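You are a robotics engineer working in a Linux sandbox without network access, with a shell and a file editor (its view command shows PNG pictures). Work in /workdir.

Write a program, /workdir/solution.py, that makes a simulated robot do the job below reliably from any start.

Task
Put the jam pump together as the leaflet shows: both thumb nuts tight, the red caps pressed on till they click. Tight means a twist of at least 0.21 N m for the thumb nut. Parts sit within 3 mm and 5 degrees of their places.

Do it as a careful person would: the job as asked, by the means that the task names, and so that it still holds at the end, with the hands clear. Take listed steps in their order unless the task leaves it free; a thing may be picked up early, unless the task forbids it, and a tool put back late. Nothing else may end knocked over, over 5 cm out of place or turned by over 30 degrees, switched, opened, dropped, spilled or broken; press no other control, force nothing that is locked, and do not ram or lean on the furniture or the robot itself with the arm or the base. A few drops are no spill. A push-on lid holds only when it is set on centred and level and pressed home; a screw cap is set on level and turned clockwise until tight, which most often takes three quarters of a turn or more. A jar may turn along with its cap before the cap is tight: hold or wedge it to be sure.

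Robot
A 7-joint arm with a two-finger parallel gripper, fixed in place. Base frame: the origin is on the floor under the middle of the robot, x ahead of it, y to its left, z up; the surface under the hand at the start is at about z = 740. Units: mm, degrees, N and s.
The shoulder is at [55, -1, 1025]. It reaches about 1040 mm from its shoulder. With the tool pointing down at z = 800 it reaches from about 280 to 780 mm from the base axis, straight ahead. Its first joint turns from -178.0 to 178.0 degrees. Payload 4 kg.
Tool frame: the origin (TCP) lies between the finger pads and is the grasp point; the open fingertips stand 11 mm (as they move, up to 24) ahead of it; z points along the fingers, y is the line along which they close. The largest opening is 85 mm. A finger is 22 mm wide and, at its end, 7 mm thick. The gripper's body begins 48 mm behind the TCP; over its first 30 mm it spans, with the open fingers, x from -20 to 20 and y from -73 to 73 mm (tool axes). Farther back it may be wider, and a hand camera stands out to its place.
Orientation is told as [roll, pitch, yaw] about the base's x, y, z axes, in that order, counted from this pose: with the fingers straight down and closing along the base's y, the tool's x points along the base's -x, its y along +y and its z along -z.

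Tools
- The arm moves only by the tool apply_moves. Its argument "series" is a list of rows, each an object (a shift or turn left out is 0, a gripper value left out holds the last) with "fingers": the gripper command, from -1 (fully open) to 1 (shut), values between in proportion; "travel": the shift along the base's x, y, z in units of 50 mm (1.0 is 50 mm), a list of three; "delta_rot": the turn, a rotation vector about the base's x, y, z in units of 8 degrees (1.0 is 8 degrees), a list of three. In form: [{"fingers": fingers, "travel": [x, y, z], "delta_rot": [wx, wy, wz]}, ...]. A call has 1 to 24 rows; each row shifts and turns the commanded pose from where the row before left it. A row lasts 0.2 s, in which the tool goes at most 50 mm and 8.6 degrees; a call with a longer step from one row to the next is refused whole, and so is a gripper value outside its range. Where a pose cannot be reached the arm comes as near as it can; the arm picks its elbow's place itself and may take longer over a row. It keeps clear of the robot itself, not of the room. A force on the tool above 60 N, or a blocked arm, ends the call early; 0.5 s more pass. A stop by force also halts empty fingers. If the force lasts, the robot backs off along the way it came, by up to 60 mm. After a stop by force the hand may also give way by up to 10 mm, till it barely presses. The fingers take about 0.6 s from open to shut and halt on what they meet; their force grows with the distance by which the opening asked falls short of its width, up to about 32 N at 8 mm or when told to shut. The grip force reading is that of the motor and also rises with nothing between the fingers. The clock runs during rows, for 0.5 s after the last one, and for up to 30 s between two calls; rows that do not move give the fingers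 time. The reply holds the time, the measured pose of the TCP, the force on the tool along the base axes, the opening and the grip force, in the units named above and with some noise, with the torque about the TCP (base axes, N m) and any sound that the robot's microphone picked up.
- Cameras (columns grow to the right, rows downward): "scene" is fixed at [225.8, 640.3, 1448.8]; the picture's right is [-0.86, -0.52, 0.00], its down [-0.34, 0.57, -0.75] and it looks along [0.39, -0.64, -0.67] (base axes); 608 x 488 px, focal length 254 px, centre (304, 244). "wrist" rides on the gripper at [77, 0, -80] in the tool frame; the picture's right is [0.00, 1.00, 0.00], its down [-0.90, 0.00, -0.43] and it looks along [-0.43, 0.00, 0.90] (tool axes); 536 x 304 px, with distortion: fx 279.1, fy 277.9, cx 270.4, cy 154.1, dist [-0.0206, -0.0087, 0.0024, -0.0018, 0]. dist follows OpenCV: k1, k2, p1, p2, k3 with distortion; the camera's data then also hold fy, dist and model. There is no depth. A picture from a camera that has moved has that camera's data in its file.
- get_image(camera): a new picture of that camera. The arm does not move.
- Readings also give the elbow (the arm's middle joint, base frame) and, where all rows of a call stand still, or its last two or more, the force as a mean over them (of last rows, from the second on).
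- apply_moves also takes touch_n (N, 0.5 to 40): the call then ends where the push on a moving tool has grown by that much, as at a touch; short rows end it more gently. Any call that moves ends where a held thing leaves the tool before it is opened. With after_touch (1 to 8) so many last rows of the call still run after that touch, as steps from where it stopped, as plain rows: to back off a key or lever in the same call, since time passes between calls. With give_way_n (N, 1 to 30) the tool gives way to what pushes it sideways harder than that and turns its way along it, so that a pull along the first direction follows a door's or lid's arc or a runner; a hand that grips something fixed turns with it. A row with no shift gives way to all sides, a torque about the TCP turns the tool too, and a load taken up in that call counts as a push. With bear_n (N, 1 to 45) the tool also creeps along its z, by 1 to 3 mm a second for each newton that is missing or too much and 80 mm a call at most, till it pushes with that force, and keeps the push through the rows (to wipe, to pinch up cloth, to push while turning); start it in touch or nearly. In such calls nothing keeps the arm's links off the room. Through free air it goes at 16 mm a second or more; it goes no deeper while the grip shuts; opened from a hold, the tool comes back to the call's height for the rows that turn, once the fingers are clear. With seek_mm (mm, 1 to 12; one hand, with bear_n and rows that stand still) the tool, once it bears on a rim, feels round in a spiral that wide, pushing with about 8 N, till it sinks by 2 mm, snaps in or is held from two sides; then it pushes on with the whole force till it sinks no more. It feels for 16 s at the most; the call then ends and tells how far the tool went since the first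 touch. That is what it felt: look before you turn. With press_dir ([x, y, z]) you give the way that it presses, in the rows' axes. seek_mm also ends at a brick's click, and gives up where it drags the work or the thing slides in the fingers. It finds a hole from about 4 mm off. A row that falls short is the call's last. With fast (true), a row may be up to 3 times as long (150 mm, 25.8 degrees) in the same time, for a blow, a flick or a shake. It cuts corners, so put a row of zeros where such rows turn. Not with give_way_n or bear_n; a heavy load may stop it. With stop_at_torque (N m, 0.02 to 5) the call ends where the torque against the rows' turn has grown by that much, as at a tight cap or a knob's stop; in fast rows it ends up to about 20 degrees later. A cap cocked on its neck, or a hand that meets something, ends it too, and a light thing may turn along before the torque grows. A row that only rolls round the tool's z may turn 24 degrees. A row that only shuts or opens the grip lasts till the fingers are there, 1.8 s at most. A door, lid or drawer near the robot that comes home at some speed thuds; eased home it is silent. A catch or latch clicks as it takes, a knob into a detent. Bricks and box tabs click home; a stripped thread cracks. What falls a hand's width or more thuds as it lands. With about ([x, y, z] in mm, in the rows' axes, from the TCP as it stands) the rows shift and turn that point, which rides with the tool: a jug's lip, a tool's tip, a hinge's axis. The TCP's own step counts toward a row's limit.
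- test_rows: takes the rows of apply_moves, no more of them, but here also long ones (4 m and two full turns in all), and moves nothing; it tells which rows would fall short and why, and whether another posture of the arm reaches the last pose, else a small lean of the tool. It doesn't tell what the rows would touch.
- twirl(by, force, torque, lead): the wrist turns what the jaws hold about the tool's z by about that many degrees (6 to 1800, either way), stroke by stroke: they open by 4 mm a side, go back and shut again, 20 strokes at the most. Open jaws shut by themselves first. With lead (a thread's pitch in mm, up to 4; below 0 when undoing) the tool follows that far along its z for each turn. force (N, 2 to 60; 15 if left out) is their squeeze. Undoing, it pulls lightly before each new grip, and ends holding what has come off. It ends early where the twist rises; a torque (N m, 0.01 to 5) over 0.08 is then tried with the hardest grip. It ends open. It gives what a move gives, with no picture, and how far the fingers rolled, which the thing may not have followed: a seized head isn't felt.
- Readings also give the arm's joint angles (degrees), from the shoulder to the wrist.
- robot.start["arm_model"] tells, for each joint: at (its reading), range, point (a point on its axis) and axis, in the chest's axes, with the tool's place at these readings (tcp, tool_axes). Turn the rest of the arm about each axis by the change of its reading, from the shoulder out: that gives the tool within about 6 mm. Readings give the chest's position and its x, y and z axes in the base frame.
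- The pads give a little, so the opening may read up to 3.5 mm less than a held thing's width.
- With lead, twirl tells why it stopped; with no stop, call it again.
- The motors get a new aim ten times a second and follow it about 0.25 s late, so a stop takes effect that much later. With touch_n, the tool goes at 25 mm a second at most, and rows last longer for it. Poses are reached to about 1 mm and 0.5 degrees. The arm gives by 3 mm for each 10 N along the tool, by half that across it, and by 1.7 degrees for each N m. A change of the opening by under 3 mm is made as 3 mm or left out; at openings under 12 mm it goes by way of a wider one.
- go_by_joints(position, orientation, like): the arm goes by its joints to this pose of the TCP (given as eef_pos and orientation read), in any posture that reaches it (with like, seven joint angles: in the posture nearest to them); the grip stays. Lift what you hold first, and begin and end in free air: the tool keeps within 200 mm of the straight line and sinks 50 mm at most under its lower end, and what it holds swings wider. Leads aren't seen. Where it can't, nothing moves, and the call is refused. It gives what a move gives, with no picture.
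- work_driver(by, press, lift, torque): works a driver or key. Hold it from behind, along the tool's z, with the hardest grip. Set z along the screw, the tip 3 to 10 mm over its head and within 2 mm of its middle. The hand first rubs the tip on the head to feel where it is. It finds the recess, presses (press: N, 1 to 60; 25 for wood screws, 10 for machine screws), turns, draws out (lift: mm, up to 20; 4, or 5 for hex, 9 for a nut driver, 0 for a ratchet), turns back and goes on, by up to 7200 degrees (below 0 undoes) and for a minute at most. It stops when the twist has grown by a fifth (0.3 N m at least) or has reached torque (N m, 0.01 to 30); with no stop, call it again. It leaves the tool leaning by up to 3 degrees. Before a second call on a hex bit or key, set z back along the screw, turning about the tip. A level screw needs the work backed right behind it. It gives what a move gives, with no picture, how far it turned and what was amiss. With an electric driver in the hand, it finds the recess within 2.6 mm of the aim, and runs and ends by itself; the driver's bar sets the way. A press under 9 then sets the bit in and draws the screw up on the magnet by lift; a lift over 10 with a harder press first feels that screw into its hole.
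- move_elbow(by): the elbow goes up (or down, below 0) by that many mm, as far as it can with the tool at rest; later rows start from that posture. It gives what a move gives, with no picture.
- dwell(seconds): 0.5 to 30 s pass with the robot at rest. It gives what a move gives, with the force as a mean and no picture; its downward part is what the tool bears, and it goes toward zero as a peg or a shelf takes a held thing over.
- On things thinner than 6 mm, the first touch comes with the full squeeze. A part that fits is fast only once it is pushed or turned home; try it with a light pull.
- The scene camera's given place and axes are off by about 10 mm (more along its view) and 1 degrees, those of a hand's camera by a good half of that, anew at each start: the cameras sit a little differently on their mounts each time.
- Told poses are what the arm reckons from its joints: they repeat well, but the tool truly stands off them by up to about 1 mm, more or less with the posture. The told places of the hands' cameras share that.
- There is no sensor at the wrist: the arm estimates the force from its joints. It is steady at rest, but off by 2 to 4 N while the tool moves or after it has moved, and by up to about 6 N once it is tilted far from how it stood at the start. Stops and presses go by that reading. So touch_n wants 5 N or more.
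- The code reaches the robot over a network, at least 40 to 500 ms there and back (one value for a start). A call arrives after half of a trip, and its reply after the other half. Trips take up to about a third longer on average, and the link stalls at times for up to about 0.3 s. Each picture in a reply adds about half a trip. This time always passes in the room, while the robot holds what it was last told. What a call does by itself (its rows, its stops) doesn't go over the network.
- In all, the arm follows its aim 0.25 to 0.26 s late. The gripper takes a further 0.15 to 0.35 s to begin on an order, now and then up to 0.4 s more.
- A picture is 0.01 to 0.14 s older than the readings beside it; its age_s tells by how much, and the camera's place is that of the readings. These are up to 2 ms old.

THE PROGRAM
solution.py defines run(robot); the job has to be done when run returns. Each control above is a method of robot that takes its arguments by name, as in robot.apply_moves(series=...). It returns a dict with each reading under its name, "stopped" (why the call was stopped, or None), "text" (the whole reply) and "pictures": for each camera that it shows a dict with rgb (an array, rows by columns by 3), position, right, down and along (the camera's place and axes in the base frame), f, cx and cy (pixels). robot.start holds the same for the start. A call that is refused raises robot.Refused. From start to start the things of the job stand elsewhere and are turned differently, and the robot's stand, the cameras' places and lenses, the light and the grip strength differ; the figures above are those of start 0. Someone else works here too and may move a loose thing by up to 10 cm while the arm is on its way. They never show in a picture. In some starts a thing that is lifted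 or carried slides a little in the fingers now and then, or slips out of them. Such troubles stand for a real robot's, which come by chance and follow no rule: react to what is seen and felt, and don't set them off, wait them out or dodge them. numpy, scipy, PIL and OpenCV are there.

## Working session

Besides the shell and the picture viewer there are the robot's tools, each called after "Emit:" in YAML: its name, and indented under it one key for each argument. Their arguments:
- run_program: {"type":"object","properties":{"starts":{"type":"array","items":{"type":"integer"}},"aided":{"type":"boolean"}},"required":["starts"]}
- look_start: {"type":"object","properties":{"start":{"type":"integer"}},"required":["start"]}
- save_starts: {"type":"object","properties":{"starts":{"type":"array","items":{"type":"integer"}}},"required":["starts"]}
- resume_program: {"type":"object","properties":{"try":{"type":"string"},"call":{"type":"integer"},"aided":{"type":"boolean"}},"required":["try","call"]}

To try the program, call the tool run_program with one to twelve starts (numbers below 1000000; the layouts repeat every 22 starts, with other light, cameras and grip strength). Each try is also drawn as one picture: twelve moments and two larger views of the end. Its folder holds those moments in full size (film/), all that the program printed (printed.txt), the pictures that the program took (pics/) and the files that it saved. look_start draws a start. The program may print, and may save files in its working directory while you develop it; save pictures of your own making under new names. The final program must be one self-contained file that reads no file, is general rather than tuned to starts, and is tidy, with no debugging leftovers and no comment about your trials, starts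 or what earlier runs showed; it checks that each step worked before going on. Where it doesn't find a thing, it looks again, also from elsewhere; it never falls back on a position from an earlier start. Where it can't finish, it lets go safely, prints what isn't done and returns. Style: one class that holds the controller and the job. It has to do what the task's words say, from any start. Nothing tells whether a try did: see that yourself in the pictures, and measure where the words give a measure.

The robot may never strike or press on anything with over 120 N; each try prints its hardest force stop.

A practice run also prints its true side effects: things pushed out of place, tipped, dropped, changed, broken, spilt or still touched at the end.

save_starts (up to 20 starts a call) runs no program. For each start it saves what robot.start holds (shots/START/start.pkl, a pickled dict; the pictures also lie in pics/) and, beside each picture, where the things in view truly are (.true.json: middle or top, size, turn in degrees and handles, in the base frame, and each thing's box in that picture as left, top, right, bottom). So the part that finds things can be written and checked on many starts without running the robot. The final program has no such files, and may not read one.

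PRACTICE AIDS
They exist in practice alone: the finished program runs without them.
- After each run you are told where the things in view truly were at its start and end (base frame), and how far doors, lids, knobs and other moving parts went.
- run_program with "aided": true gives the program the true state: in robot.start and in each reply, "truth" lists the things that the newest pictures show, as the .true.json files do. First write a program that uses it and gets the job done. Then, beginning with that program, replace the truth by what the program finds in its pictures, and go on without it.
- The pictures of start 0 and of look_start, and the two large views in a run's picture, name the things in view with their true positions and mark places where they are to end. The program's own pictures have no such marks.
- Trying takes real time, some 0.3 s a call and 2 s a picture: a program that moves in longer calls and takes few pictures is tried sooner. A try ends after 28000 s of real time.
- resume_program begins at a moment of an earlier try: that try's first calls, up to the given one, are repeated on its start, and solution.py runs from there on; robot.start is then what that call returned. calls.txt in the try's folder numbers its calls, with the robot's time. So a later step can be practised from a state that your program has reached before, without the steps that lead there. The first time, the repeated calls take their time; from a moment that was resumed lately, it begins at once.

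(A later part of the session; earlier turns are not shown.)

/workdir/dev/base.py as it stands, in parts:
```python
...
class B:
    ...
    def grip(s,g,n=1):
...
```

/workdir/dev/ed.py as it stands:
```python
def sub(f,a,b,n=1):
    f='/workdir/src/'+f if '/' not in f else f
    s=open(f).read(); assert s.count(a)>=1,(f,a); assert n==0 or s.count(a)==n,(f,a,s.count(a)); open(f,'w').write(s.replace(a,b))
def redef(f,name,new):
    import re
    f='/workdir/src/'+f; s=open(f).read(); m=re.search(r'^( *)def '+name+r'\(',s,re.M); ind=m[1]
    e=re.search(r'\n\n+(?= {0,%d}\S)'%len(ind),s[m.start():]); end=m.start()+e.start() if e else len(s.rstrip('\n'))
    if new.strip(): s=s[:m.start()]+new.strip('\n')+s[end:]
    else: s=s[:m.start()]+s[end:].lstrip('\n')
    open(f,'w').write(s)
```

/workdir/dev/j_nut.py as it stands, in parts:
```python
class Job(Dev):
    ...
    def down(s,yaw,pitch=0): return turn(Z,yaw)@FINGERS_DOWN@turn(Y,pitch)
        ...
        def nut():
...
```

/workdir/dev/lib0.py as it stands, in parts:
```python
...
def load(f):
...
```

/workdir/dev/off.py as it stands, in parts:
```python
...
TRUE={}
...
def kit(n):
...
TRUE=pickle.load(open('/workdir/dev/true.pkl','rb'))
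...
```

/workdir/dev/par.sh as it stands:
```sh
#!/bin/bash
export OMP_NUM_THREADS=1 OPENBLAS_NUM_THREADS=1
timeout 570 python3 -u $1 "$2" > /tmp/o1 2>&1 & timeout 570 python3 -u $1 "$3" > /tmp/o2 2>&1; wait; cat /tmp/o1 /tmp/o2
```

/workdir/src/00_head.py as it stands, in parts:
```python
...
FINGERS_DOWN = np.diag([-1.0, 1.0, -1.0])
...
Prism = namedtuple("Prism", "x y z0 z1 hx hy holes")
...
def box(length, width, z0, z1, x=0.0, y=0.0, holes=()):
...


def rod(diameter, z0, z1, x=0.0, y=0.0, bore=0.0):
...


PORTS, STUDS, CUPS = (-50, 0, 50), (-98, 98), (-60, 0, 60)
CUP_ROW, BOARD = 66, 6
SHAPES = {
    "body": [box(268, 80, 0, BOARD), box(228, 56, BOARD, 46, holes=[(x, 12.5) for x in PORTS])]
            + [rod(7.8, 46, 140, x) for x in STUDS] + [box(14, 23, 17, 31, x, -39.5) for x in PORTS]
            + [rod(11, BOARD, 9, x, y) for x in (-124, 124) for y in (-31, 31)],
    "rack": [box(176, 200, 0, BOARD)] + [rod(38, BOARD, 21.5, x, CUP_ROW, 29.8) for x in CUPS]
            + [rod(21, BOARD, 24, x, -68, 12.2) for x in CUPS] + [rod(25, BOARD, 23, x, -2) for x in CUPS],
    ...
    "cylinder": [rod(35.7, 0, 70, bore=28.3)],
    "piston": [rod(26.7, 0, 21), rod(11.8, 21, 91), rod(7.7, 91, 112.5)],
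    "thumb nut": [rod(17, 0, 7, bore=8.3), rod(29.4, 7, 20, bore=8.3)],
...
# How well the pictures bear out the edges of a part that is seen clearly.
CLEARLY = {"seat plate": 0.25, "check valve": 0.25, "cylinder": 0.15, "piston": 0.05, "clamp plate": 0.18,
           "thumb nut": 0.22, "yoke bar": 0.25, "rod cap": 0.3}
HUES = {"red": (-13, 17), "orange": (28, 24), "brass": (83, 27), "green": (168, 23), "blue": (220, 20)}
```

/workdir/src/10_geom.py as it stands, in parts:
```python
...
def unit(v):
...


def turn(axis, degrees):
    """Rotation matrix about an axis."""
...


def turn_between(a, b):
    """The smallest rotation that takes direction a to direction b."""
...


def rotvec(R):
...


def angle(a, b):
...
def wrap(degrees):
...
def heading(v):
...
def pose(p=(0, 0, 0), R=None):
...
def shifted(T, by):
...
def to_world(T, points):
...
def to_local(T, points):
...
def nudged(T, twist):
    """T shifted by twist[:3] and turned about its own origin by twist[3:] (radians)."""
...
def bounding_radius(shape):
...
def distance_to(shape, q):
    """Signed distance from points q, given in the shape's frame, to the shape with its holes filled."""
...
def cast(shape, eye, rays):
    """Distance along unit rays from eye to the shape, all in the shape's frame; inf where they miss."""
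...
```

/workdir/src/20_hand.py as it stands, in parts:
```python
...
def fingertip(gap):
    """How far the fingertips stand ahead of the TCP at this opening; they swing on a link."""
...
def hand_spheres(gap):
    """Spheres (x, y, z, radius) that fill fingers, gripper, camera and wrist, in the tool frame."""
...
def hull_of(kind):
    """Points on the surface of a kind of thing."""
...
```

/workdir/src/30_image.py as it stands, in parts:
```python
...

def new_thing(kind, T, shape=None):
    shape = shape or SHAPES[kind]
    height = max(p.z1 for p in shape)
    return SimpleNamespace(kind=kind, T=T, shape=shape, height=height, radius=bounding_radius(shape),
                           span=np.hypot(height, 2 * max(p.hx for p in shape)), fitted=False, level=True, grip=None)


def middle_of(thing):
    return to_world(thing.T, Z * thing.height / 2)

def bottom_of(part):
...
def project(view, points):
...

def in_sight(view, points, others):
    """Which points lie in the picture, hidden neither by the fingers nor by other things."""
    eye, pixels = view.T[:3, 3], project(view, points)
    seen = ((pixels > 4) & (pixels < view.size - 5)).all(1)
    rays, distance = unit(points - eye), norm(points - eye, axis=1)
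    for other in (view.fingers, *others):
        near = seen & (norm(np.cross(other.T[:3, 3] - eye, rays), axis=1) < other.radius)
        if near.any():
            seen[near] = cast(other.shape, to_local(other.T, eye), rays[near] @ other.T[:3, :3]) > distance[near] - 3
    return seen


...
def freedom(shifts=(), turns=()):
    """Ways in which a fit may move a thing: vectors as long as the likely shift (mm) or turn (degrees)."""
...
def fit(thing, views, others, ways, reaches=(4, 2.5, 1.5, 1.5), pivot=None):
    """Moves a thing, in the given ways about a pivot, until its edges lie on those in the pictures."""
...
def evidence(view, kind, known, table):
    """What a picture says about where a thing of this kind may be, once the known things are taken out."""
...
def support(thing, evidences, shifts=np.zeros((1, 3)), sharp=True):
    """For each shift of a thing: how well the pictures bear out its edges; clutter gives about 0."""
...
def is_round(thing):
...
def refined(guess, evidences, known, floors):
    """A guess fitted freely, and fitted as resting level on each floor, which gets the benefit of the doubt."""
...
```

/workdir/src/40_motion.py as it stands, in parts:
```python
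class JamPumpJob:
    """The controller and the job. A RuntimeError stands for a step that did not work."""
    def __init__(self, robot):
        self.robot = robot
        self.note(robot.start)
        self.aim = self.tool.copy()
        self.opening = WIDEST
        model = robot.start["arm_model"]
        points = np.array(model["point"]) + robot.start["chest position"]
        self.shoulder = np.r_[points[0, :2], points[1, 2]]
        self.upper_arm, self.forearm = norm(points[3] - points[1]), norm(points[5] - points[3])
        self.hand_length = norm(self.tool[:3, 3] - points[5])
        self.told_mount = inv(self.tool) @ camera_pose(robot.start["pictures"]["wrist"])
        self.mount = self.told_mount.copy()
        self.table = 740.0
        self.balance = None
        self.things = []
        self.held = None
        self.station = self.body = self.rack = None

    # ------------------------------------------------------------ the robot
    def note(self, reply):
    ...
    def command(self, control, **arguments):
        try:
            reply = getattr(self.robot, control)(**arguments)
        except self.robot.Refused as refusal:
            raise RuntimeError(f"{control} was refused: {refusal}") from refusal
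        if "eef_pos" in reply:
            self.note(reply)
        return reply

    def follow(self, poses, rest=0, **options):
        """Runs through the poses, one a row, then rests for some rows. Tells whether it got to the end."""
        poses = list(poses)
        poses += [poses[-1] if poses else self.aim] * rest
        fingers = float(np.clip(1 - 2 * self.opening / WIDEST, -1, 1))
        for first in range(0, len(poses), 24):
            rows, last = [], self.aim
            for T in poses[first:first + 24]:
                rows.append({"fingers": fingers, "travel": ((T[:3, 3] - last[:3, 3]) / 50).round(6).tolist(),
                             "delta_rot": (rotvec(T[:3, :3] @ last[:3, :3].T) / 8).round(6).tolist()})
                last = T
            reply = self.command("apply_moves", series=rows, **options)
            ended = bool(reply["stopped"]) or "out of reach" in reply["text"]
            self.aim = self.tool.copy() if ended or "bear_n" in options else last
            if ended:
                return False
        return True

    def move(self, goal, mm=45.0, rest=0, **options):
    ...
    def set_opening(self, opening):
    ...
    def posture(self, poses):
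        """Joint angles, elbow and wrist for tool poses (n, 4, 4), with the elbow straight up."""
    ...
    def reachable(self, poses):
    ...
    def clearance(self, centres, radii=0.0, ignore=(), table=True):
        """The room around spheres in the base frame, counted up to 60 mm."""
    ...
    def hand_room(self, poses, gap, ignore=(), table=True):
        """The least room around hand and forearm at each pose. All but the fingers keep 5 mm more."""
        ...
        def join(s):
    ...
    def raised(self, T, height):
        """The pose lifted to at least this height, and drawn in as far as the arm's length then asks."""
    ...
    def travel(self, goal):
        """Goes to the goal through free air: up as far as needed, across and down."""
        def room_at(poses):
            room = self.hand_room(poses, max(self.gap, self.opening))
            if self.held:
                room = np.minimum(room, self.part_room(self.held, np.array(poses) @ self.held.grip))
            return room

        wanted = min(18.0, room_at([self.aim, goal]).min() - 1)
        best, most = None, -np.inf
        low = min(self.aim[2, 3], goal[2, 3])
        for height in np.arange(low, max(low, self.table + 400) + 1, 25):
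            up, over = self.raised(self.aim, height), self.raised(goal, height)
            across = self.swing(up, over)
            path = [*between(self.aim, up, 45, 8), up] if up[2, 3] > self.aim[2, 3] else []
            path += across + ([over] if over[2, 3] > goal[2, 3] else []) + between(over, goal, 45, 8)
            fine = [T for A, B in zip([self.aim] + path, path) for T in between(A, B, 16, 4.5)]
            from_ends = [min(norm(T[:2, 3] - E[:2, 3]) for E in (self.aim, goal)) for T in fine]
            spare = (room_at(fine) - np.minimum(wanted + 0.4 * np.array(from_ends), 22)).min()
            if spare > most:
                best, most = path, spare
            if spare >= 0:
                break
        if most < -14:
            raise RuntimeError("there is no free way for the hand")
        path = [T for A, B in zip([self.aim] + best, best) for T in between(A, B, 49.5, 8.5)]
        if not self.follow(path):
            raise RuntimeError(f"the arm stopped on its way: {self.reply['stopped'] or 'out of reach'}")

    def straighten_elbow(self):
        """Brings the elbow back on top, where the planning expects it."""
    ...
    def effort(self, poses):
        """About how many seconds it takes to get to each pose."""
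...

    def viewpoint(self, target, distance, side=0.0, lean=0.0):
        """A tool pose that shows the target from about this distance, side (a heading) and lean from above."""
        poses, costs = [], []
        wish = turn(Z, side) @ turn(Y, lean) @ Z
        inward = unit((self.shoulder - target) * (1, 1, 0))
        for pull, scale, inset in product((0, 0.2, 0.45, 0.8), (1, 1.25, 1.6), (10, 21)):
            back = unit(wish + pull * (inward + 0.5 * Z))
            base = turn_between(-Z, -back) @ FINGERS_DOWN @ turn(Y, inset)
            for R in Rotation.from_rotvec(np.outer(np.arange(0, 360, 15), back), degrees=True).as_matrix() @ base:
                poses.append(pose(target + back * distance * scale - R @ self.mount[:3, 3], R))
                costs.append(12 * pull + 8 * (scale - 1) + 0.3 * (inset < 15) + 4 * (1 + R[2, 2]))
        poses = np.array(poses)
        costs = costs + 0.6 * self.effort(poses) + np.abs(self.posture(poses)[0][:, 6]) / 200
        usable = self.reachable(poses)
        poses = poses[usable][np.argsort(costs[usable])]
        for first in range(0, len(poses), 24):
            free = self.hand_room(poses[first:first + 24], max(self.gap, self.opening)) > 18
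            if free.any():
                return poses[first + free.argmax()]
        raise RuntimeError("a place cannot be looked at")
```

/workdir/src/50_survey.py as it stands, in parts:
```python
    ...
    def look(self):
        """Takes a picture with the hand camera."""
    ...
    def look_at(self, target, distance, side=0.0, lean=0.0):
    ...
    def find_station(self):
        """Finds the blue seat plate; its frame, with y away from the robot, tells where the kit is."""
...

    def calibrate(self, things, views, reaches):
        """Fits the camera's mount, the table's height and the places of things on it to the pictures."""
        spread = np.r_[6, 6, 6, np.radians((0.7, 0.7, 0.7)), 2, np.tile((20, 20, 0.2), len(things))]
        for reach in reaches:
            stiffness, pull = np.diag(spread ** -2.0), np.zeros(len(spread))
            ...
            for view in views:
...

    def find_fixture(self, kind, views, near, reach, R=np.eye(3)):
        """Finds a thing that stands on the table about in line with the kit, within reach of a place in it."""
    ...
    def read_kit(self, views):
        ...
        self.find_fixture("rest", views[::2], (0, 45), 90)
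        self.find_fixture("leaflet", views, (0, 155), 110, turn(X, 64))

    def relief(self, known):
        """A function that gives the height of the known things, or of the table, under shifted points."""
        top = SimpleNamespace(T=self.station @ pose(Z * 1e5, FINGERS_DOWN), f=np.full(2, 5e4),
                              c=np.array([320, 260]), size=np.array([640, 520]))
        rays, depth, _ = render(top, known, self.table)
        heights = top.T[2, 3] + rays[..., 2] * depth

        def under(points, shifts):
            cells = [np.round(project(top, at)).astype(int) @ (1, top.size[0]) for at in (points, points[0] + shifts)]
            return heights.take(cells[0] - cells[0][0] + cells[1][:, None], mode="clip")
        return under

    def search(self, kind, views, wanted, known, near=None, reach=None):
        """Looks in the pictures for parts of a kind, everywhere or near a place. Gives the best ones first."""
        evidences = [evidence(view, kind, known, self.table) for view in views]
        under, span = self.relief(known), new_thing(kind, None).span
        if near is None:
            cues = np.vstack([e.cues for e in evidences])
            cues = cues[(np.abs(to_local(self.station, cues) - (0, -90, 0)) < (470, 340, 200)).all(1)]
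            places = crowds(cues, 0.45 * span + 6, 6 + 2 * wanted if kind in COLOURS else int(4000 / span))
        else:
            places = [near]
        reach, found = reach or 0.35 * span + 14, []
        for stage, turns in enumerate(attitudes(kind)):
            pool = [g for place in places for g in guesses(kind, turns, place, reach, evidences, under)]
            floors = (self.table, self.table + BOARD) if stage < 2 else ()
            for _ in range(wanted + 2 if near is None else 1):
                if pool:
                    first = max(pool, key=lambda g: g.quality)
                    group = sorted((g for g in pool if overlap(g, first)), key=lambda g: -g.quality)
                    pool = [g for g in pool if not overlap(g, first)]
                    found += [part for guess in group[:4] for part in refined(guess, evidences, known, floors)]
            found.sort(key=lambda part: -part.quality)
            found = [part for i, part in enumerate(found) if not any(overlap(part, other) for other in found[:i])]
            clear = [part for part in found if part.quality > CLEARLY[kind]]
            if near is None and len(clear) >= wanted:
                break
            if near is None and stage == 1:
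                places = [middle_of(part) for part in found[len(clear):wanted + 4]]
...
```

View /tmp/a.png

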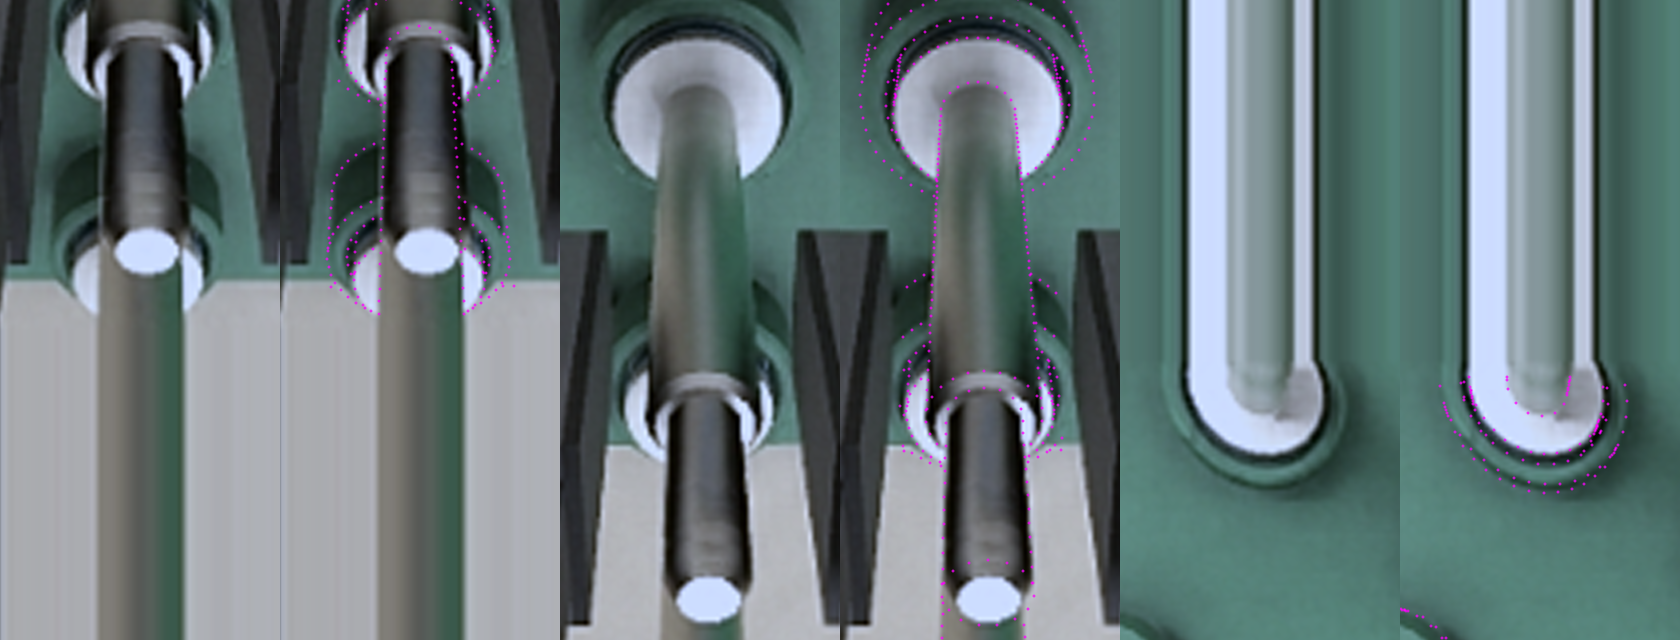

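```bash
cd /workdir; cat > /tmp/e.py <<'E'
exec(open('/workdir/dev/ed.py').read())
sub('00_head.py','rod(11.8, 21, 91), rod(7.7, 91, 112.5)]','rod(11.8, 21, 91), rod(7.8, 91, 111.8), rod(5.7, 111.8, 113)]')
sub('00_head.py','''CLEARLY = {"seat plate": 0.25, "check valve": 0.25, "cylinder": 0.15, "piston": 0.05, "clamp plate": 0.18,
           "thumb nut": 0.22, "yoke bar": 0.25, "rod cap": 0.3}
''','''CLEARLY = {"seat plate": 0.2, "check valve": 0.16, "cylinder": 0.2, "piston": 0.08, "clamp plate": 0.18,
           "thumb nut": 0.16, "yoke bar": 0.2, "rod cap": 0.16}
''')
open('/workdir/src/00_head.py','a').write('''
# One step of the leaflet: where along the body the parts go and how high they end, how far they slide
# in, how far above their places they may be let go, and the thing that shows where those places are.
Step = namedtuple("Step", "kind places z entry drops guide")
STEPS = (Step("seat plate", (0,), 46, 94, (1, 3), "body"),
         Step("check valve", PORTS, 30, 16, (7, 9, 10.5), "body"),
         Step("cylinder", PORTS, 46, 12, (1,), "seat plate"),
         Step("piston", PORTS, 58, 58, (1, 8), "cylinder"),
         Step("clamp plate", (0,), 116, 55, (1,), "body"),
         Step("thumb nut", STUDS, 126, 14, (8,), "body"),
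         Step("yoke bar", (0,), 150, 21, (1,), "clamp plate"),
         Step("rod cap", PORTS, 162, 9, (2,), "yoke bar"))
# Where the camera stands over the station (across, away) and how far the hand tilts to see all of it.
OVERVIEWS = ((280, 0, 27), (260, -210, 17), (0, -230, 15), (-260, -210, 17), (-280, 20, 27))
''')
open('/workdir/src/20_hand.py','a').write('''

def gripped(kind):
    """The prism by which a kind of part is held."""
    return SHAPES[kind][int(kind in ("check valve", "piston", "thumb nut"))]


def width_of(kind):
    return 2 * (gripped(kind).hy or gripped(kind).hx)


def spins_of(kind):
    """Turns about its own z that leave a part as it is."""
    return np.array([pose(R=turn(Z, a)) for a in range(0, 360, 180 if gripped(kind).hy else 15)])


def symmetries_of(kind):
    spins, flip = spins_of(kind), pose(Z * gripped(kind).z1, turn(X, 180))
    return np.vstack([spins, flip @ spins]) if len(SHAPES[kind]) == 1 else spins


@cache
def grips_of(kind):
    """Tool poses, in a part's frame, that have it between the pads; and how poor a hold each of them is."""
    p, tip, spheres = gripped(kind), fingertip(width_of(kind)), hand_spheres(width_of(kind))
    face = np.array(list(product(np.arange(-p.hx, p.hx) if p.hy else [0], [0], np.linspace(p.z0, p.z1, 30))))
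    middle = (p.z0 + p.z1) / 2
    if p.hy:
        contacts = product([(x, 0, middle) for x in (0, -20, 20, -45, 45)], [0], (-2, 0, 1.5, 3, 5, 8))
    elif p.z1 - p.z0 > 30:
        contacts = product([(0, 0, z) for z in np.arange(p.z1 - 6, p.z0, -11)], (0, -5, 5), (5, 12))
    else:
        contacts = product([(0, 0, middle)], (0, -3, 3, -6, 6, -9, 9), (-1, 1, 3, 5, 8))
    grips, costs = [], []
    for (spot, across, depth), pitch in product(contacts, range(-170, 181, 10)):
        R = FINGERS_DOWN @ turn(Y, pitch)
        T = pose(spot - R @ (across, 0, tip - depth), R)
        on_pad = to_local(T, face)
        hold = np.minimum(11 - np.abs(on_pad[:, 0]), tip - on_pad[:, 2]).max()
        if hold > 3.5 and (distance_to(SHAPES[kind], to_world(T, spheres[:, :3])) - spheres[:, 3]).min() > -0.3:
            grips.append(T)
            costs.append(0.12 * (11 - hold) ** 2 + 0.1 * (12 - depth) + 0.15 * abs(spot[0]))
    return np.array(grips), np.array(costs)
''')
redef('30_image.py','new_thing','''
def new_thing(kind, T, shape=None):
    """A solid at the pose T. While it is held, grip is its pose in the tool frame."""
    shape = shape or SHAPES[kind]
    height = max(p.z1 for p in shape)
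    return SimpleNamespace(kind=kind, T=T, shape=shape, height=height, radius=bounding_radius(shape),
                           span=np.hypot(height, 2 * max(p.hx for p in shape)), quality=0.0, level=True,
                           fitted=False, lost=False, tries=0, grip=None)
''')
redef('30_image.py','in_sight','''
def unhidden(eye, points, things):
    """Which points none of the things hides from the eye."""
    rays, distance, seen = unit(points - eye), norm(points - eye, axis=1), np.ones(len(points), bool)
    for thing in things:
        near = seen & (norm(np.cross(thing.T[:3, 3] - eye, rays), axis=1) < thing.radius)
        if near.any():
            seen[near] = cast(thing.shape, to_local(thing.T, eye), rays[near] @ thing.T[:3, :3]) > distance[near] - 3
    return seen


def in_sight(view, points, others):
    """Which points lie in the picture, hidden neither by the fingers nor by other things."""
    pixels = project(view, points)
    return ((pixels > 4) & (pixels < view.size - 5)).all(1) & unhidden(view.T[:3, 3], points, (view.fingers, *others))
''')
sub('40_motion.py','''            self.aim = self.tool.copy() if ended or "bear_n" in options else last
''','''            if ended and "on the row's line" in reply["text"]:
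                way = unit(last[:3, 3] - self.aim[:3, 3])
                self.aim = shifted(self.aim, way * (way @ (self.tool[:3, 3] - self.aim[:3, 3])))
            else:
                self.aim = self.tool.copy() if ended else last
            if self.held and ("left the tool" in reply["text"] or self.gap < width_of(self.held.kind) - 5):
                self.held.T, self.held.lost = self.tool @ self.held.grip, True
                self.held = None
                raise RuntimeError("the part slipped out of the fingers")
''')
redef('40_motion.py','settle','''
    def settle(self, goal, point=(0, 0, 0), degrees=0.8):
        """Goes to the goal in free air and corrects the aim until a point that rides with the tool is there."""
        self.move(goal)
        for _ in range(3):
            miss = to_world(goal, point) - to_world(self.tool, point)
            twist = rotvec(goal[:3, :3] @ self.tool[:3, :3].T)
            if norm(miss) > 5 or norm(miss * (1, 1, 0.6)) < 0.5 and abs(twist[2]) < degrees and norm(twist) < 0.9:
                return
            twist = 0.7 * np.radians(twist * (1 if norm(twist[:2]) > 0.5 else Z))
            self.move(nudged(self.aim, np.r_[0.7 * miss - np.cross(twist, self.tool[:3, :3] @ point), twist]))

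    def advance(self, shift, push=8.0, mm=10.0):
        """Goes on by a shift for as long as a light push gets anywhere. Gives the part of the way that is left."""
        way, goal, end = unit(shift), shifted(self.aim, shift), self.tool[:3, 3] + shift
        for _ in range(6):
            before = self.tool[:3, 3]
            if self.move(goal, mm, touch_n=push) or way @ (self.tool[:3, 3] - before) < 1:
                break
        return way @ (end - self.tool[:3, 3])

    def back_off(self, mm=40.0):
        self.move(self.aim @ pose(-Z * mm), mm=20)
''')
sub('40_motion.py','''        wanted = min(18.0, room_at([self.aim, goal]).min() - 1)
        best, most = None, -np.inf
        low = min(self.aim[2, 3], goal[2, 3])
''','''        if norm(self.tool[:3, 3] - self.aim[:3, 3]) > 1.5 or norm(rotvec(self.tool[:3, :3] @ self.aim[:3, :3].T)) > 1:
            self.aim = self.tool.copy()
        wanted = min(18.0, room_at([self.aim, goal]).min() - 1)
        best, most = None, -np.inf
        low = min(self.aim[2, 3], goal[2, 3])
        if not self.held and norm(goal[:2, 3] - self.aim[:2, 3]) > 150:
            low = max(low, self.table + 115)
''')
sub('40_motion.py','''    def viewpoint(self''','''    def pointing_down_at(self, point, gap, ignore=()):
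        """The upright tool pose that has its fingertips at a point and most room around the hand."""
        poses = np.array([pose(point + Z * fingertip(gap), turn(Z, a) @ FINGERS_DOWN) for a in range(0, 360, 10)])
        room = self.hand_room(poses @ pose(-Z * 12), max(gap, self.opening), ignore)
        costs = self.effort(poses) + np.abs(self.posture(poses)[0][:, 6]) / 60 - np.minimum(room, 12)
        return poses[np.argmin(costs + 100 * ~self.reachable(poses))]

    def viewpoint(self''')
sub('50_survey.py','def calibrate(self, things, views, reaches):','def calibrate(self, things, views, reaches, height_spread=2.0):')
sub('50_survey.py','np.radians((0.7, 0.7, 0.7)), 2, np.tile','np.radians((0.7, 0.7, 0.7)), height_spread, np.tile')
sub('50_survey.py','''        self.find_fixture("leaflet", views, (0, 155), 110, turn(X, 64))
''','''        self.find_fixture("leaflet", views, (0, 155), 110, turn(X, 64))
        self.things.append(new_thing("next station", self.station, [box(400, 300, 0, 300, -680, 260),
                                                                    box(400, 90, 0, 55, -670, 95)]))

    def overview(self):
        """Pictures of the whole station from above."""
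        self.opening, views = 0, []
        for across, away, tilt in OVERVIEWS:
            R = self.station[:3, :3] @ turn(Z, 90) @ turn(Y, -tilt) @ turn(Z, 180) @ FINGERS_DOWN
            self.travel(self.raised(pose(to_world(self.station, (across, away, 400)) - R @ self.mount[:3, 3], R), 0))
            views.append(self.look())
        return views

    def feel_height(self, views):
        """Touches the top of the pump body and calibrates the camera again with the height that was felt."""
        top = to_world(self.body.T, (25, 0, 46))
        above = self.pointing_down_at(top + Z * 7, 0)
        self.travel(above)
        if self.move(shifted(above, -Z * 15), mm=2, touch_n=5):
            raise RuntimeError("the pump body is not where it was seen")
        error = self.tool[2, 3] - fingertip(0) - top[2]
        self.back_off()
        if abs(error) < 4:
            self.table += error
            for thing in self.things:
                thing.T = shifted(thing.T, Z * error)
            self.calibrate([*self.of_kind("seat plate"), self.rack, self.body], views, (3, 2, 1.5, 1.5), 1e-3)
            self.station = self.body.T @ pose(Y * 100)

    def survey(self):
        """Finds the kit, calibrates the camera on it and finds the loose parts."""
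        views = [self.find_station()]
        self.things = [new_thing("leaflet", self.station @ pose(Y * 150, turn(X, 50))),
                       new_thing("kit", self.station, [box(1000, 600, 0, 140)])]
        views += self.overview()
        for across, side, lean in ((-80, 180, 25), (0, 90, 15), (30, 0, 25)):
            target = to_world(self.station, (across, -30, 30))
            views.append(self.look_at(target, 295, heading(self.station[:3, 0]) + side, lean))
        self.read_kit(views)
        self.feel_height(views)
        self.find_parts(views)
''')
open('/workdir/src/50_survey.py','a').write('''
    def of_kind(self, kind):
        return [thing for thing in self.things if thing.kind == kind]

    def all_but(self, part):
        return [thing for thing in self.things if thing is not part]

    def find_parts(self, views):
        self.things += [new_thing("piston", self.rack.T @ pose((x, CUP_ROW, BOARD))) for x in CUPS]
        on_rest = to_world(self.of_kind("rest")[0].T, (0, 44, 19))
        self.things += self.search("clamp plate", views, 1, self.things, on_rest, 20)[:1]
        for kind, count in (("yoke bar", 1), ("check valve", 3), ("rod cap", 3), ("thumb nut", 2), ("cylinder", 3)):
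            for part in self.search(kind, views, count, self.things)[:count + 3]:
                if len(self.of_kind(kind)) < count and part.quality > 0:
                    self.things.append(part)
                    if part.quality < 1.5 * CLEARLY[kind] and not self.inspect(part):
                        self.things.pop()

    def look_closely(self, part, count=2):
        """Pictures of a part from sides that are far apart and from which little hides it."""
        place = middle_of(part)
        points = to_world(part.T, hull_of(part.kind))
        sides = heading(self.shoulder - place) + np.arange(0, 360, 30)
        eyes = [place + turn(Z, side) @ turn(Y, 28) @ Z * 200 for side in sides]
        merit = np.array([unhidden(eye, points, self.all_but(part)).mean() for eye in eyes])
        merit -= np.abs(np.abs(wrap(sides - sides[0])) - 60) / 600
        views = []
        for _ in range(count):
            apart = np.abs(wrap(sides - heading((self.tool @ self.mount)[:3, 3] - place)))
            best = np.argmax(merit + np.minimum(apart, 110) / 150 if len(views) == count - 1 else merit - apart / 1500)
            views.append(self.look_at(place, 150 + 0.55 * part.span, sides[best], 28))
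        return views

    def inspect(self, part):
        """Looks at a part from close by and fits it anew. Tells whether it is there."""
        views, others = self.look_closely(part), self.all_but(part)
        evidences = [evidence(view, part.kind, others, self.table) for view in views]
        found = self.search(part.kind, views, 1, others, middle_of(part), 22)
        found += refined(part, evidences, others, (bottom_of(part),) if part.level else ())
        best = max(found, key=lambda candidate: candidate.quality)
        part.quality = best.quality
        if best.quality > CLEARLY[part.kind]:
            part.T, part.level = best.T, best.level
        return best.quality > CLEARLY[part.kind]

    def wider_looks(self, place):
        """Sets of pictures that show ever more: round a place, the whole station, and all of it from lower down."""
        self.opening = 0
        inward = heading(self.shoulder - place)
        yield [self.look_at(np.r_[place[:2], self.table + 20], 330, inward + side, 20) for side in (-90, 0, 90)]
        yield self.overview()
        spots = [(u, v, 20) for v, way in ((-250, 1), (-90, -1), (70, 1)) for u in range(-300 * way, 301 * way, 150 * way)]
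        yield [self.look_at(to_world(self.station, spot), 270, inward + 120 * i, 12) for i, spot in enumerate(spots)]

    def locate(self, kind):
        """A loose part of this kind, just seen from close by. Where one has gone, it is searched for."""
        loose = [part for part in self.of_kind(kind) if not part.fitted]
        place = middle_of(self.body)
        if loose:
            part = min(loose, key=lambda p: (not p.lost, p.tries, norm(middle_of(p) - self.tool[:3, 3])))
            if not part.lost and self.inspect(part):
                return part
            self.things, place = self.all_but(part), middle_of(part)
        for views in self.wider_looks(place):
            for part in self.search(kind, views, 1, self.things)[:3]:
                self.things.append(part)
                if part.quality > 0 and self.inspect(part):
                    return part
                self.things.pop()
        raise LookupError(f"no {kind} can be found")
''')
open('/workdir/src/60_handle.py','w').write('''
    # ------------------------------------------------------------ planning a grasp

    def strain(self, poses, gap):
        """How awkward each tool pose is for the arm: infinite where it is out of reach or in the table."""
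        flat, spheres = poses.reshape(-1, 4, 4), hand_spheres(gap)
        costs = np.full(len(flat), np.inf)
        usable = flat[:, 2, 2] < 0.1
        lowest = (flat[usable, 2, :3] @ spheres[:, :3].T - spheres[:, 3]).min(1) + flat[usable, 2, 3]
        usable[usable] = lowest > self.table + 1.2
        for shift in (np.eye(4), pose(-Z * 40)):
            if usable.any():
                usable[usable] = self.reachable(flat[usable] @ shift)
        if usable.any():
            q = np.abs(self.posture(flat[usable])[0])
            limits = np.maximum([35 - q[:, 3], q[:, 4] - 80, q[:, 5] - 105, 25 - q[:, 5], q[:, 6] - 135], 0).sum(0)
            costs[usable] = 0.04 * angle(flat[usable, :3, 2], -Z) + 0.08 * limits
        return costs.reshape(poses.shape[:-2])

    def crowding(self, poses, costs, part, rise):
        """The costs of tool poses, raised by how near the hand gets to things as it comes, grips and rises."""
        width, room = width_of(part.kind), np.where(np.isfinite(costs), 60.0, 0.0)
        for gap, back, up in ((width, 0, 0), (width + 9, 0, 0), (width + 9, 18, 0), (width + 9, 40, 0),
                              (width, 0, rise / 2), (width, 0, rise)):
            free = room > 0.7
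            if free.any():
                moved = pose(Z * up) @ poses[free] @ pose(-Z * back)
                room[free] = np.minimum(room[free], self.hand_room(moved, gap, (part,))) * self.reachable(moved)
        return np.where(room > 0.7, costs + 0.6 * np.maximum(4.5 - room, 0) ** 2, np.inf)

    def plan(self, part, goals, drops, entry):
        """The best grasp that takes a part to one of the goals, or to one of the drops above it; None if none does."""
        grips, costs = grips_of(part.kind)
        costs = costs + np.random.default_rng(part.tries).random(len(costs)) * min(part.tries, 3)
        starts = part.T @ symmetries_of(part.kind)
        ends, drops = np.vstack([pose(Z * drop) @ goals for drop in drops]), np.repeat(drops, len(goals))
        takes, leaves = starts @ grips[:, None], ends @ grips[:, None]
        take_costs = self.strain(takes, width_of(part.kind))
        leave_costs = self.strain(leaves, width_of(part.kind)) + 0.4 * (drops - drops.min())
        bounds = costs + take_costs.min(1) + leave_costs.min(1)
        best, least = None, np.inf
        for i in np.argsort(bounds)[:600]:
            if bounds[i] >= least - 1:
                break
            leaving = self.crowding(leaves[i], leave_costs[i], part, entry + 14)
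            if costs[i] + take_costs[i].min() + leaving.min() < least - 1:
                taking = self.crowding(takes[i], take_costs[i], part, 25) + 0.2 * self.effort(takes[i])
                a = taking.argmin()
                roll = self.posture(leaves[i])[0][:, 6] - self.posture(takes[i])[0][a, 6]
                b = (leaving + np.abs(roll) / 200).argmin()
                if costs[i] + taking[a] + leaving[b] < least:
                    least = costs[i] + taking[a] + leaving[b]
                    best = SimpleNamespace(start=starts[a], grip=grips[i], goal=shifted(ends[b], -Z * drops[b]),
                                           drop=drops[b], cost=least)
        return best

    def free_spots(self, part):
        """Two places on the table, well within reach, that have room for a part and the hand."""
        spots = to_world(self.station, list(product(range(-330, 391, 20), range(-310, -29, 20), [0])))
        room = self.clearance(spots + Z * 3, part.span / 2 + 25, (part,), table=False)
        costs = (0.03 * norm(spots - middle_of(part), axis=1) - room
                 + 0.2 * np.abs(norm((spots - self.shoulder)[:, :2], axis=1) - 480))
        first = spots[costs.argmin()]
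        return first, spots[np.argmin(costs + 100 * (norm(spots - first, axis=1) < 120))]

    def plan_detour(self, part):
        """A grasp that sets a part on a free spot of the table, as nearly upright as one grasp allows."""
        spots = self.free_spots(part)
        for tilt in (0, 90, 180) if is_round(part) else (0,):
            goals = []
            for spot, way in product(spots, (90, -90) if tilt == 90 else (0,) if is_round(part) else (90, 45, 135)):
                there = new_thing(part.kind, pose(R=turn(Z, heading(spot - self.shoulder) + way) @ turn(Y, tilt)))
                there.T[:3, 3] = spot - np.r_[middle_of(there)[:2], bottom_of(there)]
                goals += list(there.T @ spins_of(part.kind)[::12 if tilt == 90 else 1])
            plan = self.plan(part, np.array(goals), (0,), 0)
            if plan:
                return plan
        return None

    # ------------------------------------------------------------ handling

    def seen_in(self, part, views):
        """How well the pictures bear out a part where it is thought to be."""
        return support(part, [evidence(view, part.kind, self.all_but(part), self.table) for view in views])[0]

    def pick(self, part, plan):
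        part.T, width = plan.start, width_of(part.kind)
        grasp = part.T @ plan.grip
        way_in = [grasp @ pose(-Z * back) for back in (40, 18, 0)]
        self.opening = max((width + extra for extra in (20, 14, 9)),
                           key=lambda gap: min(self.hand_room(way_in, gap, (part,)).min(), 3))
        self.travel(way_in[0])
        if self.seen_in(part, [self.look()]) < 0.2 * part.quality - 0.05 - 0.1 * part.tries:
            raise RuntimeError("the part is no longer where it was")
        if self.advance(grasp[:3, 3] - self.tool[:3, 3]) > 2.5:
            self.back_off()
            raise RuntimeError("the fingers met something on their way in")
        self.settle(grasp, Z * fingertip(width), degrees=2)
        self.set_opening(0)
        if not width - 4 < self.gap < width + 2.5:
            self.set_opening(max(self.gap, width) + 9)
            self.back_off()
            raise RuntimeError("the fingers did not close on the part")
        self.measure_grip(part, plan)
        self.held = part
        self.advance(Z * 25, push=20)

    def pad_point(self, part):
        """Where the pads hold a part."""
        return to_world(self.tool, Z * (fingertip(width_of(part.kind)) - 6))

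    def measure_grip(self, part, plan):
        """Finds how a part that still rests where it was sits between the shut fingers."""
        view = self.look()
        closing = self.tool[:3, 1]
        pivot = self.pad_point(part)
        twist = np.radians(rotvec(turn_between((part.T @ plan.grip)[:3, 1], closing)))
        part.T = nudged(pose(pivot), np.r_[0, 0, 0, twist]) @ pose(-pivot) @ part.T
        part.T = shifted(part.T, closing * (closing @ (pivot - part.T[:3, 3])))
        along = unit(np.cross(closing, Z))
        fit(part, [view], self.things, freedom((along, 0.5 * closing), (closing * (0.05 if part.level else 0.5),)),
            pivot=pivot)
        part.grip = inv(self.tool) @ part.T

    def measure_slide(self, part, view):
        """Finds how far a held part has slid or swung between the fingers."""
        closing, pivot, before = self.tool[:3, 1], self.pad_point(part), self.tool @ part.grip
        along = unit(np.cross(closing, Z))
        evidences = [evidence(view, part.kind, [], self.table)]
        amounts = np.array(list(product(np.arange(-4, 4.1), np.arange(-3, 14.1, 0.5))))
        shifts, best = amounts @ (along, -Z), (-np.inf, None)
        for swing in np.arange(-20, 20.1, 2):
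            part.T = pose(pivot, turn(closing, swing)) @ pose(-pivot) @ before
            quality = support(part, evidences, shifts, sharp=False) - np.abs(amounts) @ (0.02, 0.005) - 0.003 * abs(swing)
            if quality.max() > best[0]:
                best = quality.max(), shifted(part.T, shifts[quality.argmax()])
        part.T = best[1]
        fit(part, [view], [], freedom((0.1 * along, 0.3 * closing, Z), (closing * part.span / 100,)), pivot=pivot)
        part.grip = inv(self.tool) @ part.T

    def carry(self, part, goal):
        """Takes the held part to a pose in free air and looks at how it is held there."""
        self.travel(goal @ inv(part.grip))
        view = self.look()
        self.measure_slide(part, view)
        return view

    def let_go(self):
        part, self.held = self.held, None
        part.T = self.tool @ part.grip
        self.set_opening(self.gap + 9)
        self.back_off()

    def set_down(self, part, goal):
        self.carry(part, shifted(goal, Z * 20))
        self.move(shifted(goal, Z * 8) @ inv(part.grip))
        self.move(shifted(self.aim, -Z * 9), mm=3, touch_n=6)
        self.let_go()
        part.level = False

    def put_away(self):
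        """Sets whatever the hand holds down on a free spot, turned as it is held."""
        part = self.held
        part.T = self.tool @ part.grip
        spot = self.free_spots(part)[0]
        part.T = pose(R=turn(Z, heading(spot - self.shoulder) - heading(self.tool[:3, 3] - self.shoulder))) @ part.T
        self.set_down(part, shifted(part.T, spot - np.r_[middle_of(part)[:2], bottom_of(part)]))
''')
open('/workdir/src/70_job.py','w').write('''
    # ------------------------------------------------------------ the job

    def insert(self, part, step, slot, plan):
        """Lines the held part up over its place and slides it in, trying a little to each side if it catches."""
        guide = min((thing for thing in self.of_kind(step.guide) if thing.fitted or thing is self.body),
                    key=lambda thing: norm(thing.T[:2, 3] - slot[:2, 3]))
        along = 0 if is_round(guide) else to_local(self.body.T, slot[:3, 3])[0]
        goal = plan.goal
        for offset in [0 * X] + [turn(Z, 100 * i) @ slot[:3, 0] * (1.2 + 0.25 * i) for i in range(8)]:
            view = self.carry(part, shifted(goal, Z * (step.entry + 14)))
            seen = new_thing(guide.kind, guide.T)
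            fit(seen, [view], self.all_but(guide), freedom((0.3 * X, 0.3 * Y), (0.05 * Z,)), (2.5, 1.5, 1.5))
            goal = pose(np.r_[to_world(seen.T, X * along)[:2], goal[2, 3]], goal[:3, :3])
            above = shifted(goal, offset + Z * (step.entry + 4)) @ inv(part.grip)
            depth = step.entry + 4 - plan.drop
            if not self.reachable([above])[0] or self.hand_room([shifted(above, -Z * depth)], self.gap)[0] < -2.5:
                raise RuntimeError("the part has shifted too far in the fingers")
            self.settle(above, part.grip[:3, 3], degrees=2 if is_round(part) else 0.25)
            start = self.aim
            left = self.advance(-Z * depth)
            if 1.8 < left < depth - 10:
                left = self.advance(-Z * left, push=16)
            if left < 1.8:
                self.let_go()
                part.T, part.level = pose(np.r_[goal[:2, 3], slot[2, 3]], slot[:3, :3]), True
                return
            self.move(start, mm=15)
        raise RuntimeError("the part does not go in")

    def tighten(self, nut):
        """Turns a nut that sits on its stud down until it is tight."""
        width = width_of(nut.kind)
        self.opening = width + 12
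        grasp = self.pointing_down_at(nut.T[:3, 3] + Z * 16.5, width, (nut,))
        self.travel(shifted(grasp, Z * 30))
        self.settle(shifted(grasp, Z * 15), degrees=2)
        if self.advance(-Z * 15) > 2.5:
            raise RuntimeError("the fingers do not get round the nut")
        stops = 0
        for _ in range(7):
            stops += bool(self.command("twirl", by=1800, force=15, torque=0.4, lead=1.25)["stopped"])
            if stops == 2:
                break
        sunk, rolled = grasp[2, 3] - self.tool[2, 3], self.reply["fingers rolled"]
        self.aim, self.opening = self.tool.copy(), self.gap
        self.back_off()
        if stops < 2 or abs(rolled) > 45:
            raise RuntimeError("the nut does not get tight")

    def press(self, cap):
        """Presses on a cap with the shut fingers until it clicks."""
        self.opening = 0
        above = self.pointing_down_at(to_world(cap.T, Z * (cap.height + 8)), 0)
        self.travel(shifted(above, Z * 15))
        self.settle(above, degrees=2)
        self.advance(-Z * 12, push=6, mm=4)
        for _ in range(8):
            self.move(shifted(self.aim, -Z * 2), rest=2)
            if self.clicked or self.force[2] > 36:
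                break
        self.back_off(50)
        if not self.clicked:
            raise RuntimeError("the cap did not click")

    def sits_at(self, part, slot):
        """Whether a part, as last seen, is in its place."""
        tilt = angle(part.T[:3, 2], Z)
        tilt = min(tilt, 180 - tilt) if len(part.shape) == 1 else tilt
        return norm(middle_of(part) - to_world(slot, Z * part.height / 2)) < 3 and tilt < 3 + 150 / part.span

    def check(self, part, slot):
        """Looks whether a part that was just fitted is in its place."""
        views, others = [self.look(), *self.look_closely(part, 1)], self.all_but(part)
        evidences = [evidence(view, part.kind, others, self.table) for view in views]
        best = max(refined(part, evidences, others, (slot[2, 3],)), key=lambda candidate: candidate.quality)
        part.quality = best.quality
        if best.quality < 0.5 * CLEARLY[part.kind] or not self.sits_at(best, slot):
            raise RuntimeError("the part is not seen in its place")
        part.T = best.T

    def attempt(self, step, slot):
        """Takes a part one move nearer to its place. Tells whether it is there now."""
        if norm(self.posture(self.tool[None])[1][0] - self.reply["elbow"]) > 120:
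            self.straighten_elbow()
        part = self.locate(step.kind)
        if not self.sits_at(part, slot):
            direct = self.plan(part, slot @ spins_of(step.kind), step.drops, step.entry)
            plan = direct or self.plan_detour(part)
            try:
                if not plan:
                    raise RuntimeError("the part cannot be gripped where it is")
                self.pick(part, plan)
            except RuntimeError:
                part.tries += 1
                raise
            if not direct:
                self.set_down(part, plan.goal)
                return False
            self.insert(part, step, slot, plan)
        if step.kind == "thumb nut":
            self.tighten(part)
        if step.kind == "rod cap" and not self.clicked:
            self.press(part)
        self.check(part, slot)
        part.fitted = True
        return True

    def fit_part(self, step, x):
        self.clicked, last = False, "it had to be set down again and again"
        for _ in range(10):
            try:
                if self.held:
                    self.put_away()
                if self.attempt(step, self.body.T @ pose((x, 0, step.z))):
                    return
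            except RuntimeError as trouble:
                print(f"{step.kind}: {trouble}")
                last = trouble
        raise RuntimeError(f"a {step.kind} could not be fitted: {last}")

    def withdraw(self):
        """Lets go of anything that is held and takes the hand well away from the pump."""
        try:
            if self.held:
                self.put_away()
            self.travel(self.raised(self.aim, self.table + 330))
        except RuntimeError as trouble:
            print(f"The hand could not withdraw: {trouble}")

    def run(self):
        undone = [(step, x) for step in STEPS for x in step.places]
        try:
            self.survey()
            while undone:
                self.fit_part(*undone[0])
                undone.pop(0)
        except (RuntimeError, LookupError) as trouble:
            print(f"Stopped: {trouble}. Not done: {', '.join(step.kind for step, _ in undone)}.")
        else:
            print("The jam pump is together, the nuts are tight and the caps have clicked.")
        self.withdraw()


def run(robot):
    JamPumpJob(robot).run()
''')
sub('40_motion.py','''        self.held = None
        self.station''','''        self.held = None
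        self.clicked = False
        self.station''')
sub('40_motion.py','''            self.note(reply)
        return reply''','''            self.note(reply)
        self.clicked |= any(sound in str(reply.get("heard")) for sound in ("snap", "click"))
        return reply''')
E
python3 /tmp/e.py; dev/build.sh; grep -n "snap" runs/010_start5/log.txt | cut -c1-420; sed -n '30,34p' runs/010_start5/log.txt | cut -c1-200; grep -n "twirl" runs/012*/log.txt | cut -c1-500 | head -5
```

```text
1466 solution.py
572:[414 885s p73]   . apply 1 {'touch_n': 25} [574.9, -152.1, 930.6] [-0.5, 0.1, 90.0] F [-0.8  0.6 15.5] T [0.15, -0.11, 0.24] gap 18.9 40.8 q3 32.7 q7 -57.1 {'heard': 'snap', 'stops so far': '1, the hardest at 64 N'}
[26 41s p2]   . apply 2  [667.0, -70.1, 833.1] [0.0, 14.9, 90.9] F [-0.3  0.7 -0.7] T [0.03, 0.0, -0.05] gap 52.0 41.2 q3 15.8 q7 -89.0 
[27 43s p2]   . apply 9  [574.6, -94.8, 925.2] [0.0, 14.9, 90.0] F [0.2 0.1 1. ] T [0.03, 0.09, 0.2] gap 52.0 40.2 q3 18.2 q7 -86.7 
[28 44s p2]   . apply 1  [574.9, -95.0, 904.7] [0.0, 15.0, 90.0] F [ 1.2  0.  -0.6] T [0.14, 0.15, 0.08] gap 52.0 40.9 q3 18.1 q7 -87.1 
[29 45s p2]   . apply 1  [574.2, -93.5, 904.6] [0.0, 15.0, 90.0] F [ 1.4 -0.6  0. ] T [0.17, 0.12, -0.03] gap 52.0 41.1 q3 18.1 q7 -87.3 
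[30 46s p2]   . apply 1  [574.8, -95.1, 905.4] [0.0, 14.9, 90.0] F [1.3 0.5 0.2] T [-0.1, 0.24, -0.15] gap 52.0 40.5 q3 18.1 q7 -87.1 
57:[50 109s p9]   . twirl 0 {'by': 360, 'force': 15, 'torque': 0.21, 'lead': 1.25} [574.4, -197.8, 901.9] [-0.4, -0.7, 24.7] F [-0.82 -1.13 -0.91] T [0.16, -0.41, 0.06] gap 44.4 0.1 q3 45.7 q7 -109.8 {'fingers rolled': 360.0, 'strokes': 3}
60:[52 141s p10]   . twirl 0 {'by': 360, 'force': 15, 'torque': 0.3, 'lead': 1.25} [575.1, -197.4, 900.9] [-0.8, -0.6, 24.8] F [ 0.4  -0.34  0.16] T [-0.03, -0.2, 0.08] gap 44.4 0.0 q3 40.5 q7 -112.7 {'fingers rolled': 360.0, 'strokes': 3}
63:[54 173s p11]   . twirl 0 {'by': 360, 'force': 15, 'torque': 0.3, 'lead': 1.25} [574.8, -197.5, 900.2] [-1.1, -0.1, 25.0] F [-0.55 -0.52 -0.89] T [-0.06, -0.44, 0.03] gap 44.4 0.2 q3 39.3 q7 -113.6 {'fingers rolled': 360.0, 'strokes': 3}
66:[56 211s p12]   . twirl 0 {'by': 360, 'force': 15, 'torque': 0.4, 'lead': 1.25} [575.1, -197.6, 899.3] [-0.2, 1.2, 122.5] F [-1.35  0.3  -0.46] T [-0.13, -0.48, 0.04] gap 44.4 0.1 q3 14.2 q7 -29.3 {'fingers rolled': 251.0, 'strokes': 4}
69:[58 223s p13]   . twirl 0 {'by': 360, 'force': 15, 'torque': 0.5, 'lead': 1.25} [575.0, -197.3, 899.3] [-0.1, 1.2, 120.5] F [ 0.14  0.48 -1.81] T [-0.06, -0.28, -0.03] gap 44.4 0.1 q3 14.8 q7 -31.2 {'fingers rolled': 1.0, 'strokes': 2}
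```

```bash
cd /workdir; cat > /tmp/t7.py <<'E'
exec(open('/workdir/dev/off.py').read())
import copyreg,os; copyreg.pickle(Prism, lambda p:(tuple,(tuple(p),)))
for n in eval(sys.argv[1]):
    j,V=kit(n); others(j,V)
    for t in TRUE[n]:
        if t[0]=='cylinder': j.things+=j.search('cylinder',V,1,j.things,t[1].astype(float),15)[:1]
    pickle.dump(j.things,open(f'/tmp/things{n}.pkl','wb'))
E
dev/par.sh /tmp/t7.py "range(0,11)" "range(11,22)"
cat > /tmp/t8.py <<'E'
exec(open('/workdir/dev/off.py').read())
for n in eval(sys.argv[1]):
    j,V=kit(n); j.things=pickle.load(open(f'/tmp/things{n}.pkl','rb'))
    for t in j.things: t.shape=[Prism(*p) for p in t.shape]
    j.body=j.of_kind('body')[0]; print('==',n,end=' '); T0=time.time()
    j.things.append(new_thing("next station", j.station, [box(400, 300, 0, 300, -680, 260),box(400, 90, 0, 55, -670, 95)]))
    for step in STEPS:
        for x,part in zip(step.places,j.of_kind(step.kind)):
            slot=j.body.T@pose((x,0,step.z)); t=time.time()
            p=j.plan(part,slot@spins_of(step.kind),step.drops,step.entry); tag=''
            if not p: p=j.plan_detour(part); tag='DET'
            r=norm((middle_of(part)-j.shoulder)[:2])
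            if not p: print(f'[{step.kind} NONE r{r:.0f} {time.time()-t:.0f}s]',end=' ')
            elif p.cost>9 or tag or n==5 or time.time()-t>5:
                b=rotvec(FINGERS_DOWN@p.grip[:3,:3])[1]
                print(f'[{step.kind[:5]} {tag} r{r:.0f} tilt{angle(part.T[:3,2],Z):.0f} c{p.cost:.0f} b{b:.0f} d{p.drop} {time.time()-t:.0f}s]',end=' ')
            part.T=slot; part.fitted=True
    print(f'{time.time()-T0:.0f}s')
E
```

```text
(no output)
```

```bash
cd /workdir; dev/par.sh /tmp/t8.py "range(0,11)" "range(11,22)"
```

```text
== 0 Traceback (most recent call last):
  File "/tmp/t8.py", line 10, in <module>
    p=j.plan(part,slot@spins_of(step.kind),step.drops,step.entry); tag=''
  File "<string>", line 1187, in plan
AttributeError: 'types.SimpleNamespace' object has no attribute 'tries'
== 11 Traceback (most recent call last):
  File "/tmp/t8.py", line 10, in <module>
    p=j.plan(part,slot@spins_of(step.kind),step.drops,step.entry); tag=''
  File "<string>", line 1187, in plan
AttributeError: 'types.SimpleNamespace' object has no attribute 'tries'
```

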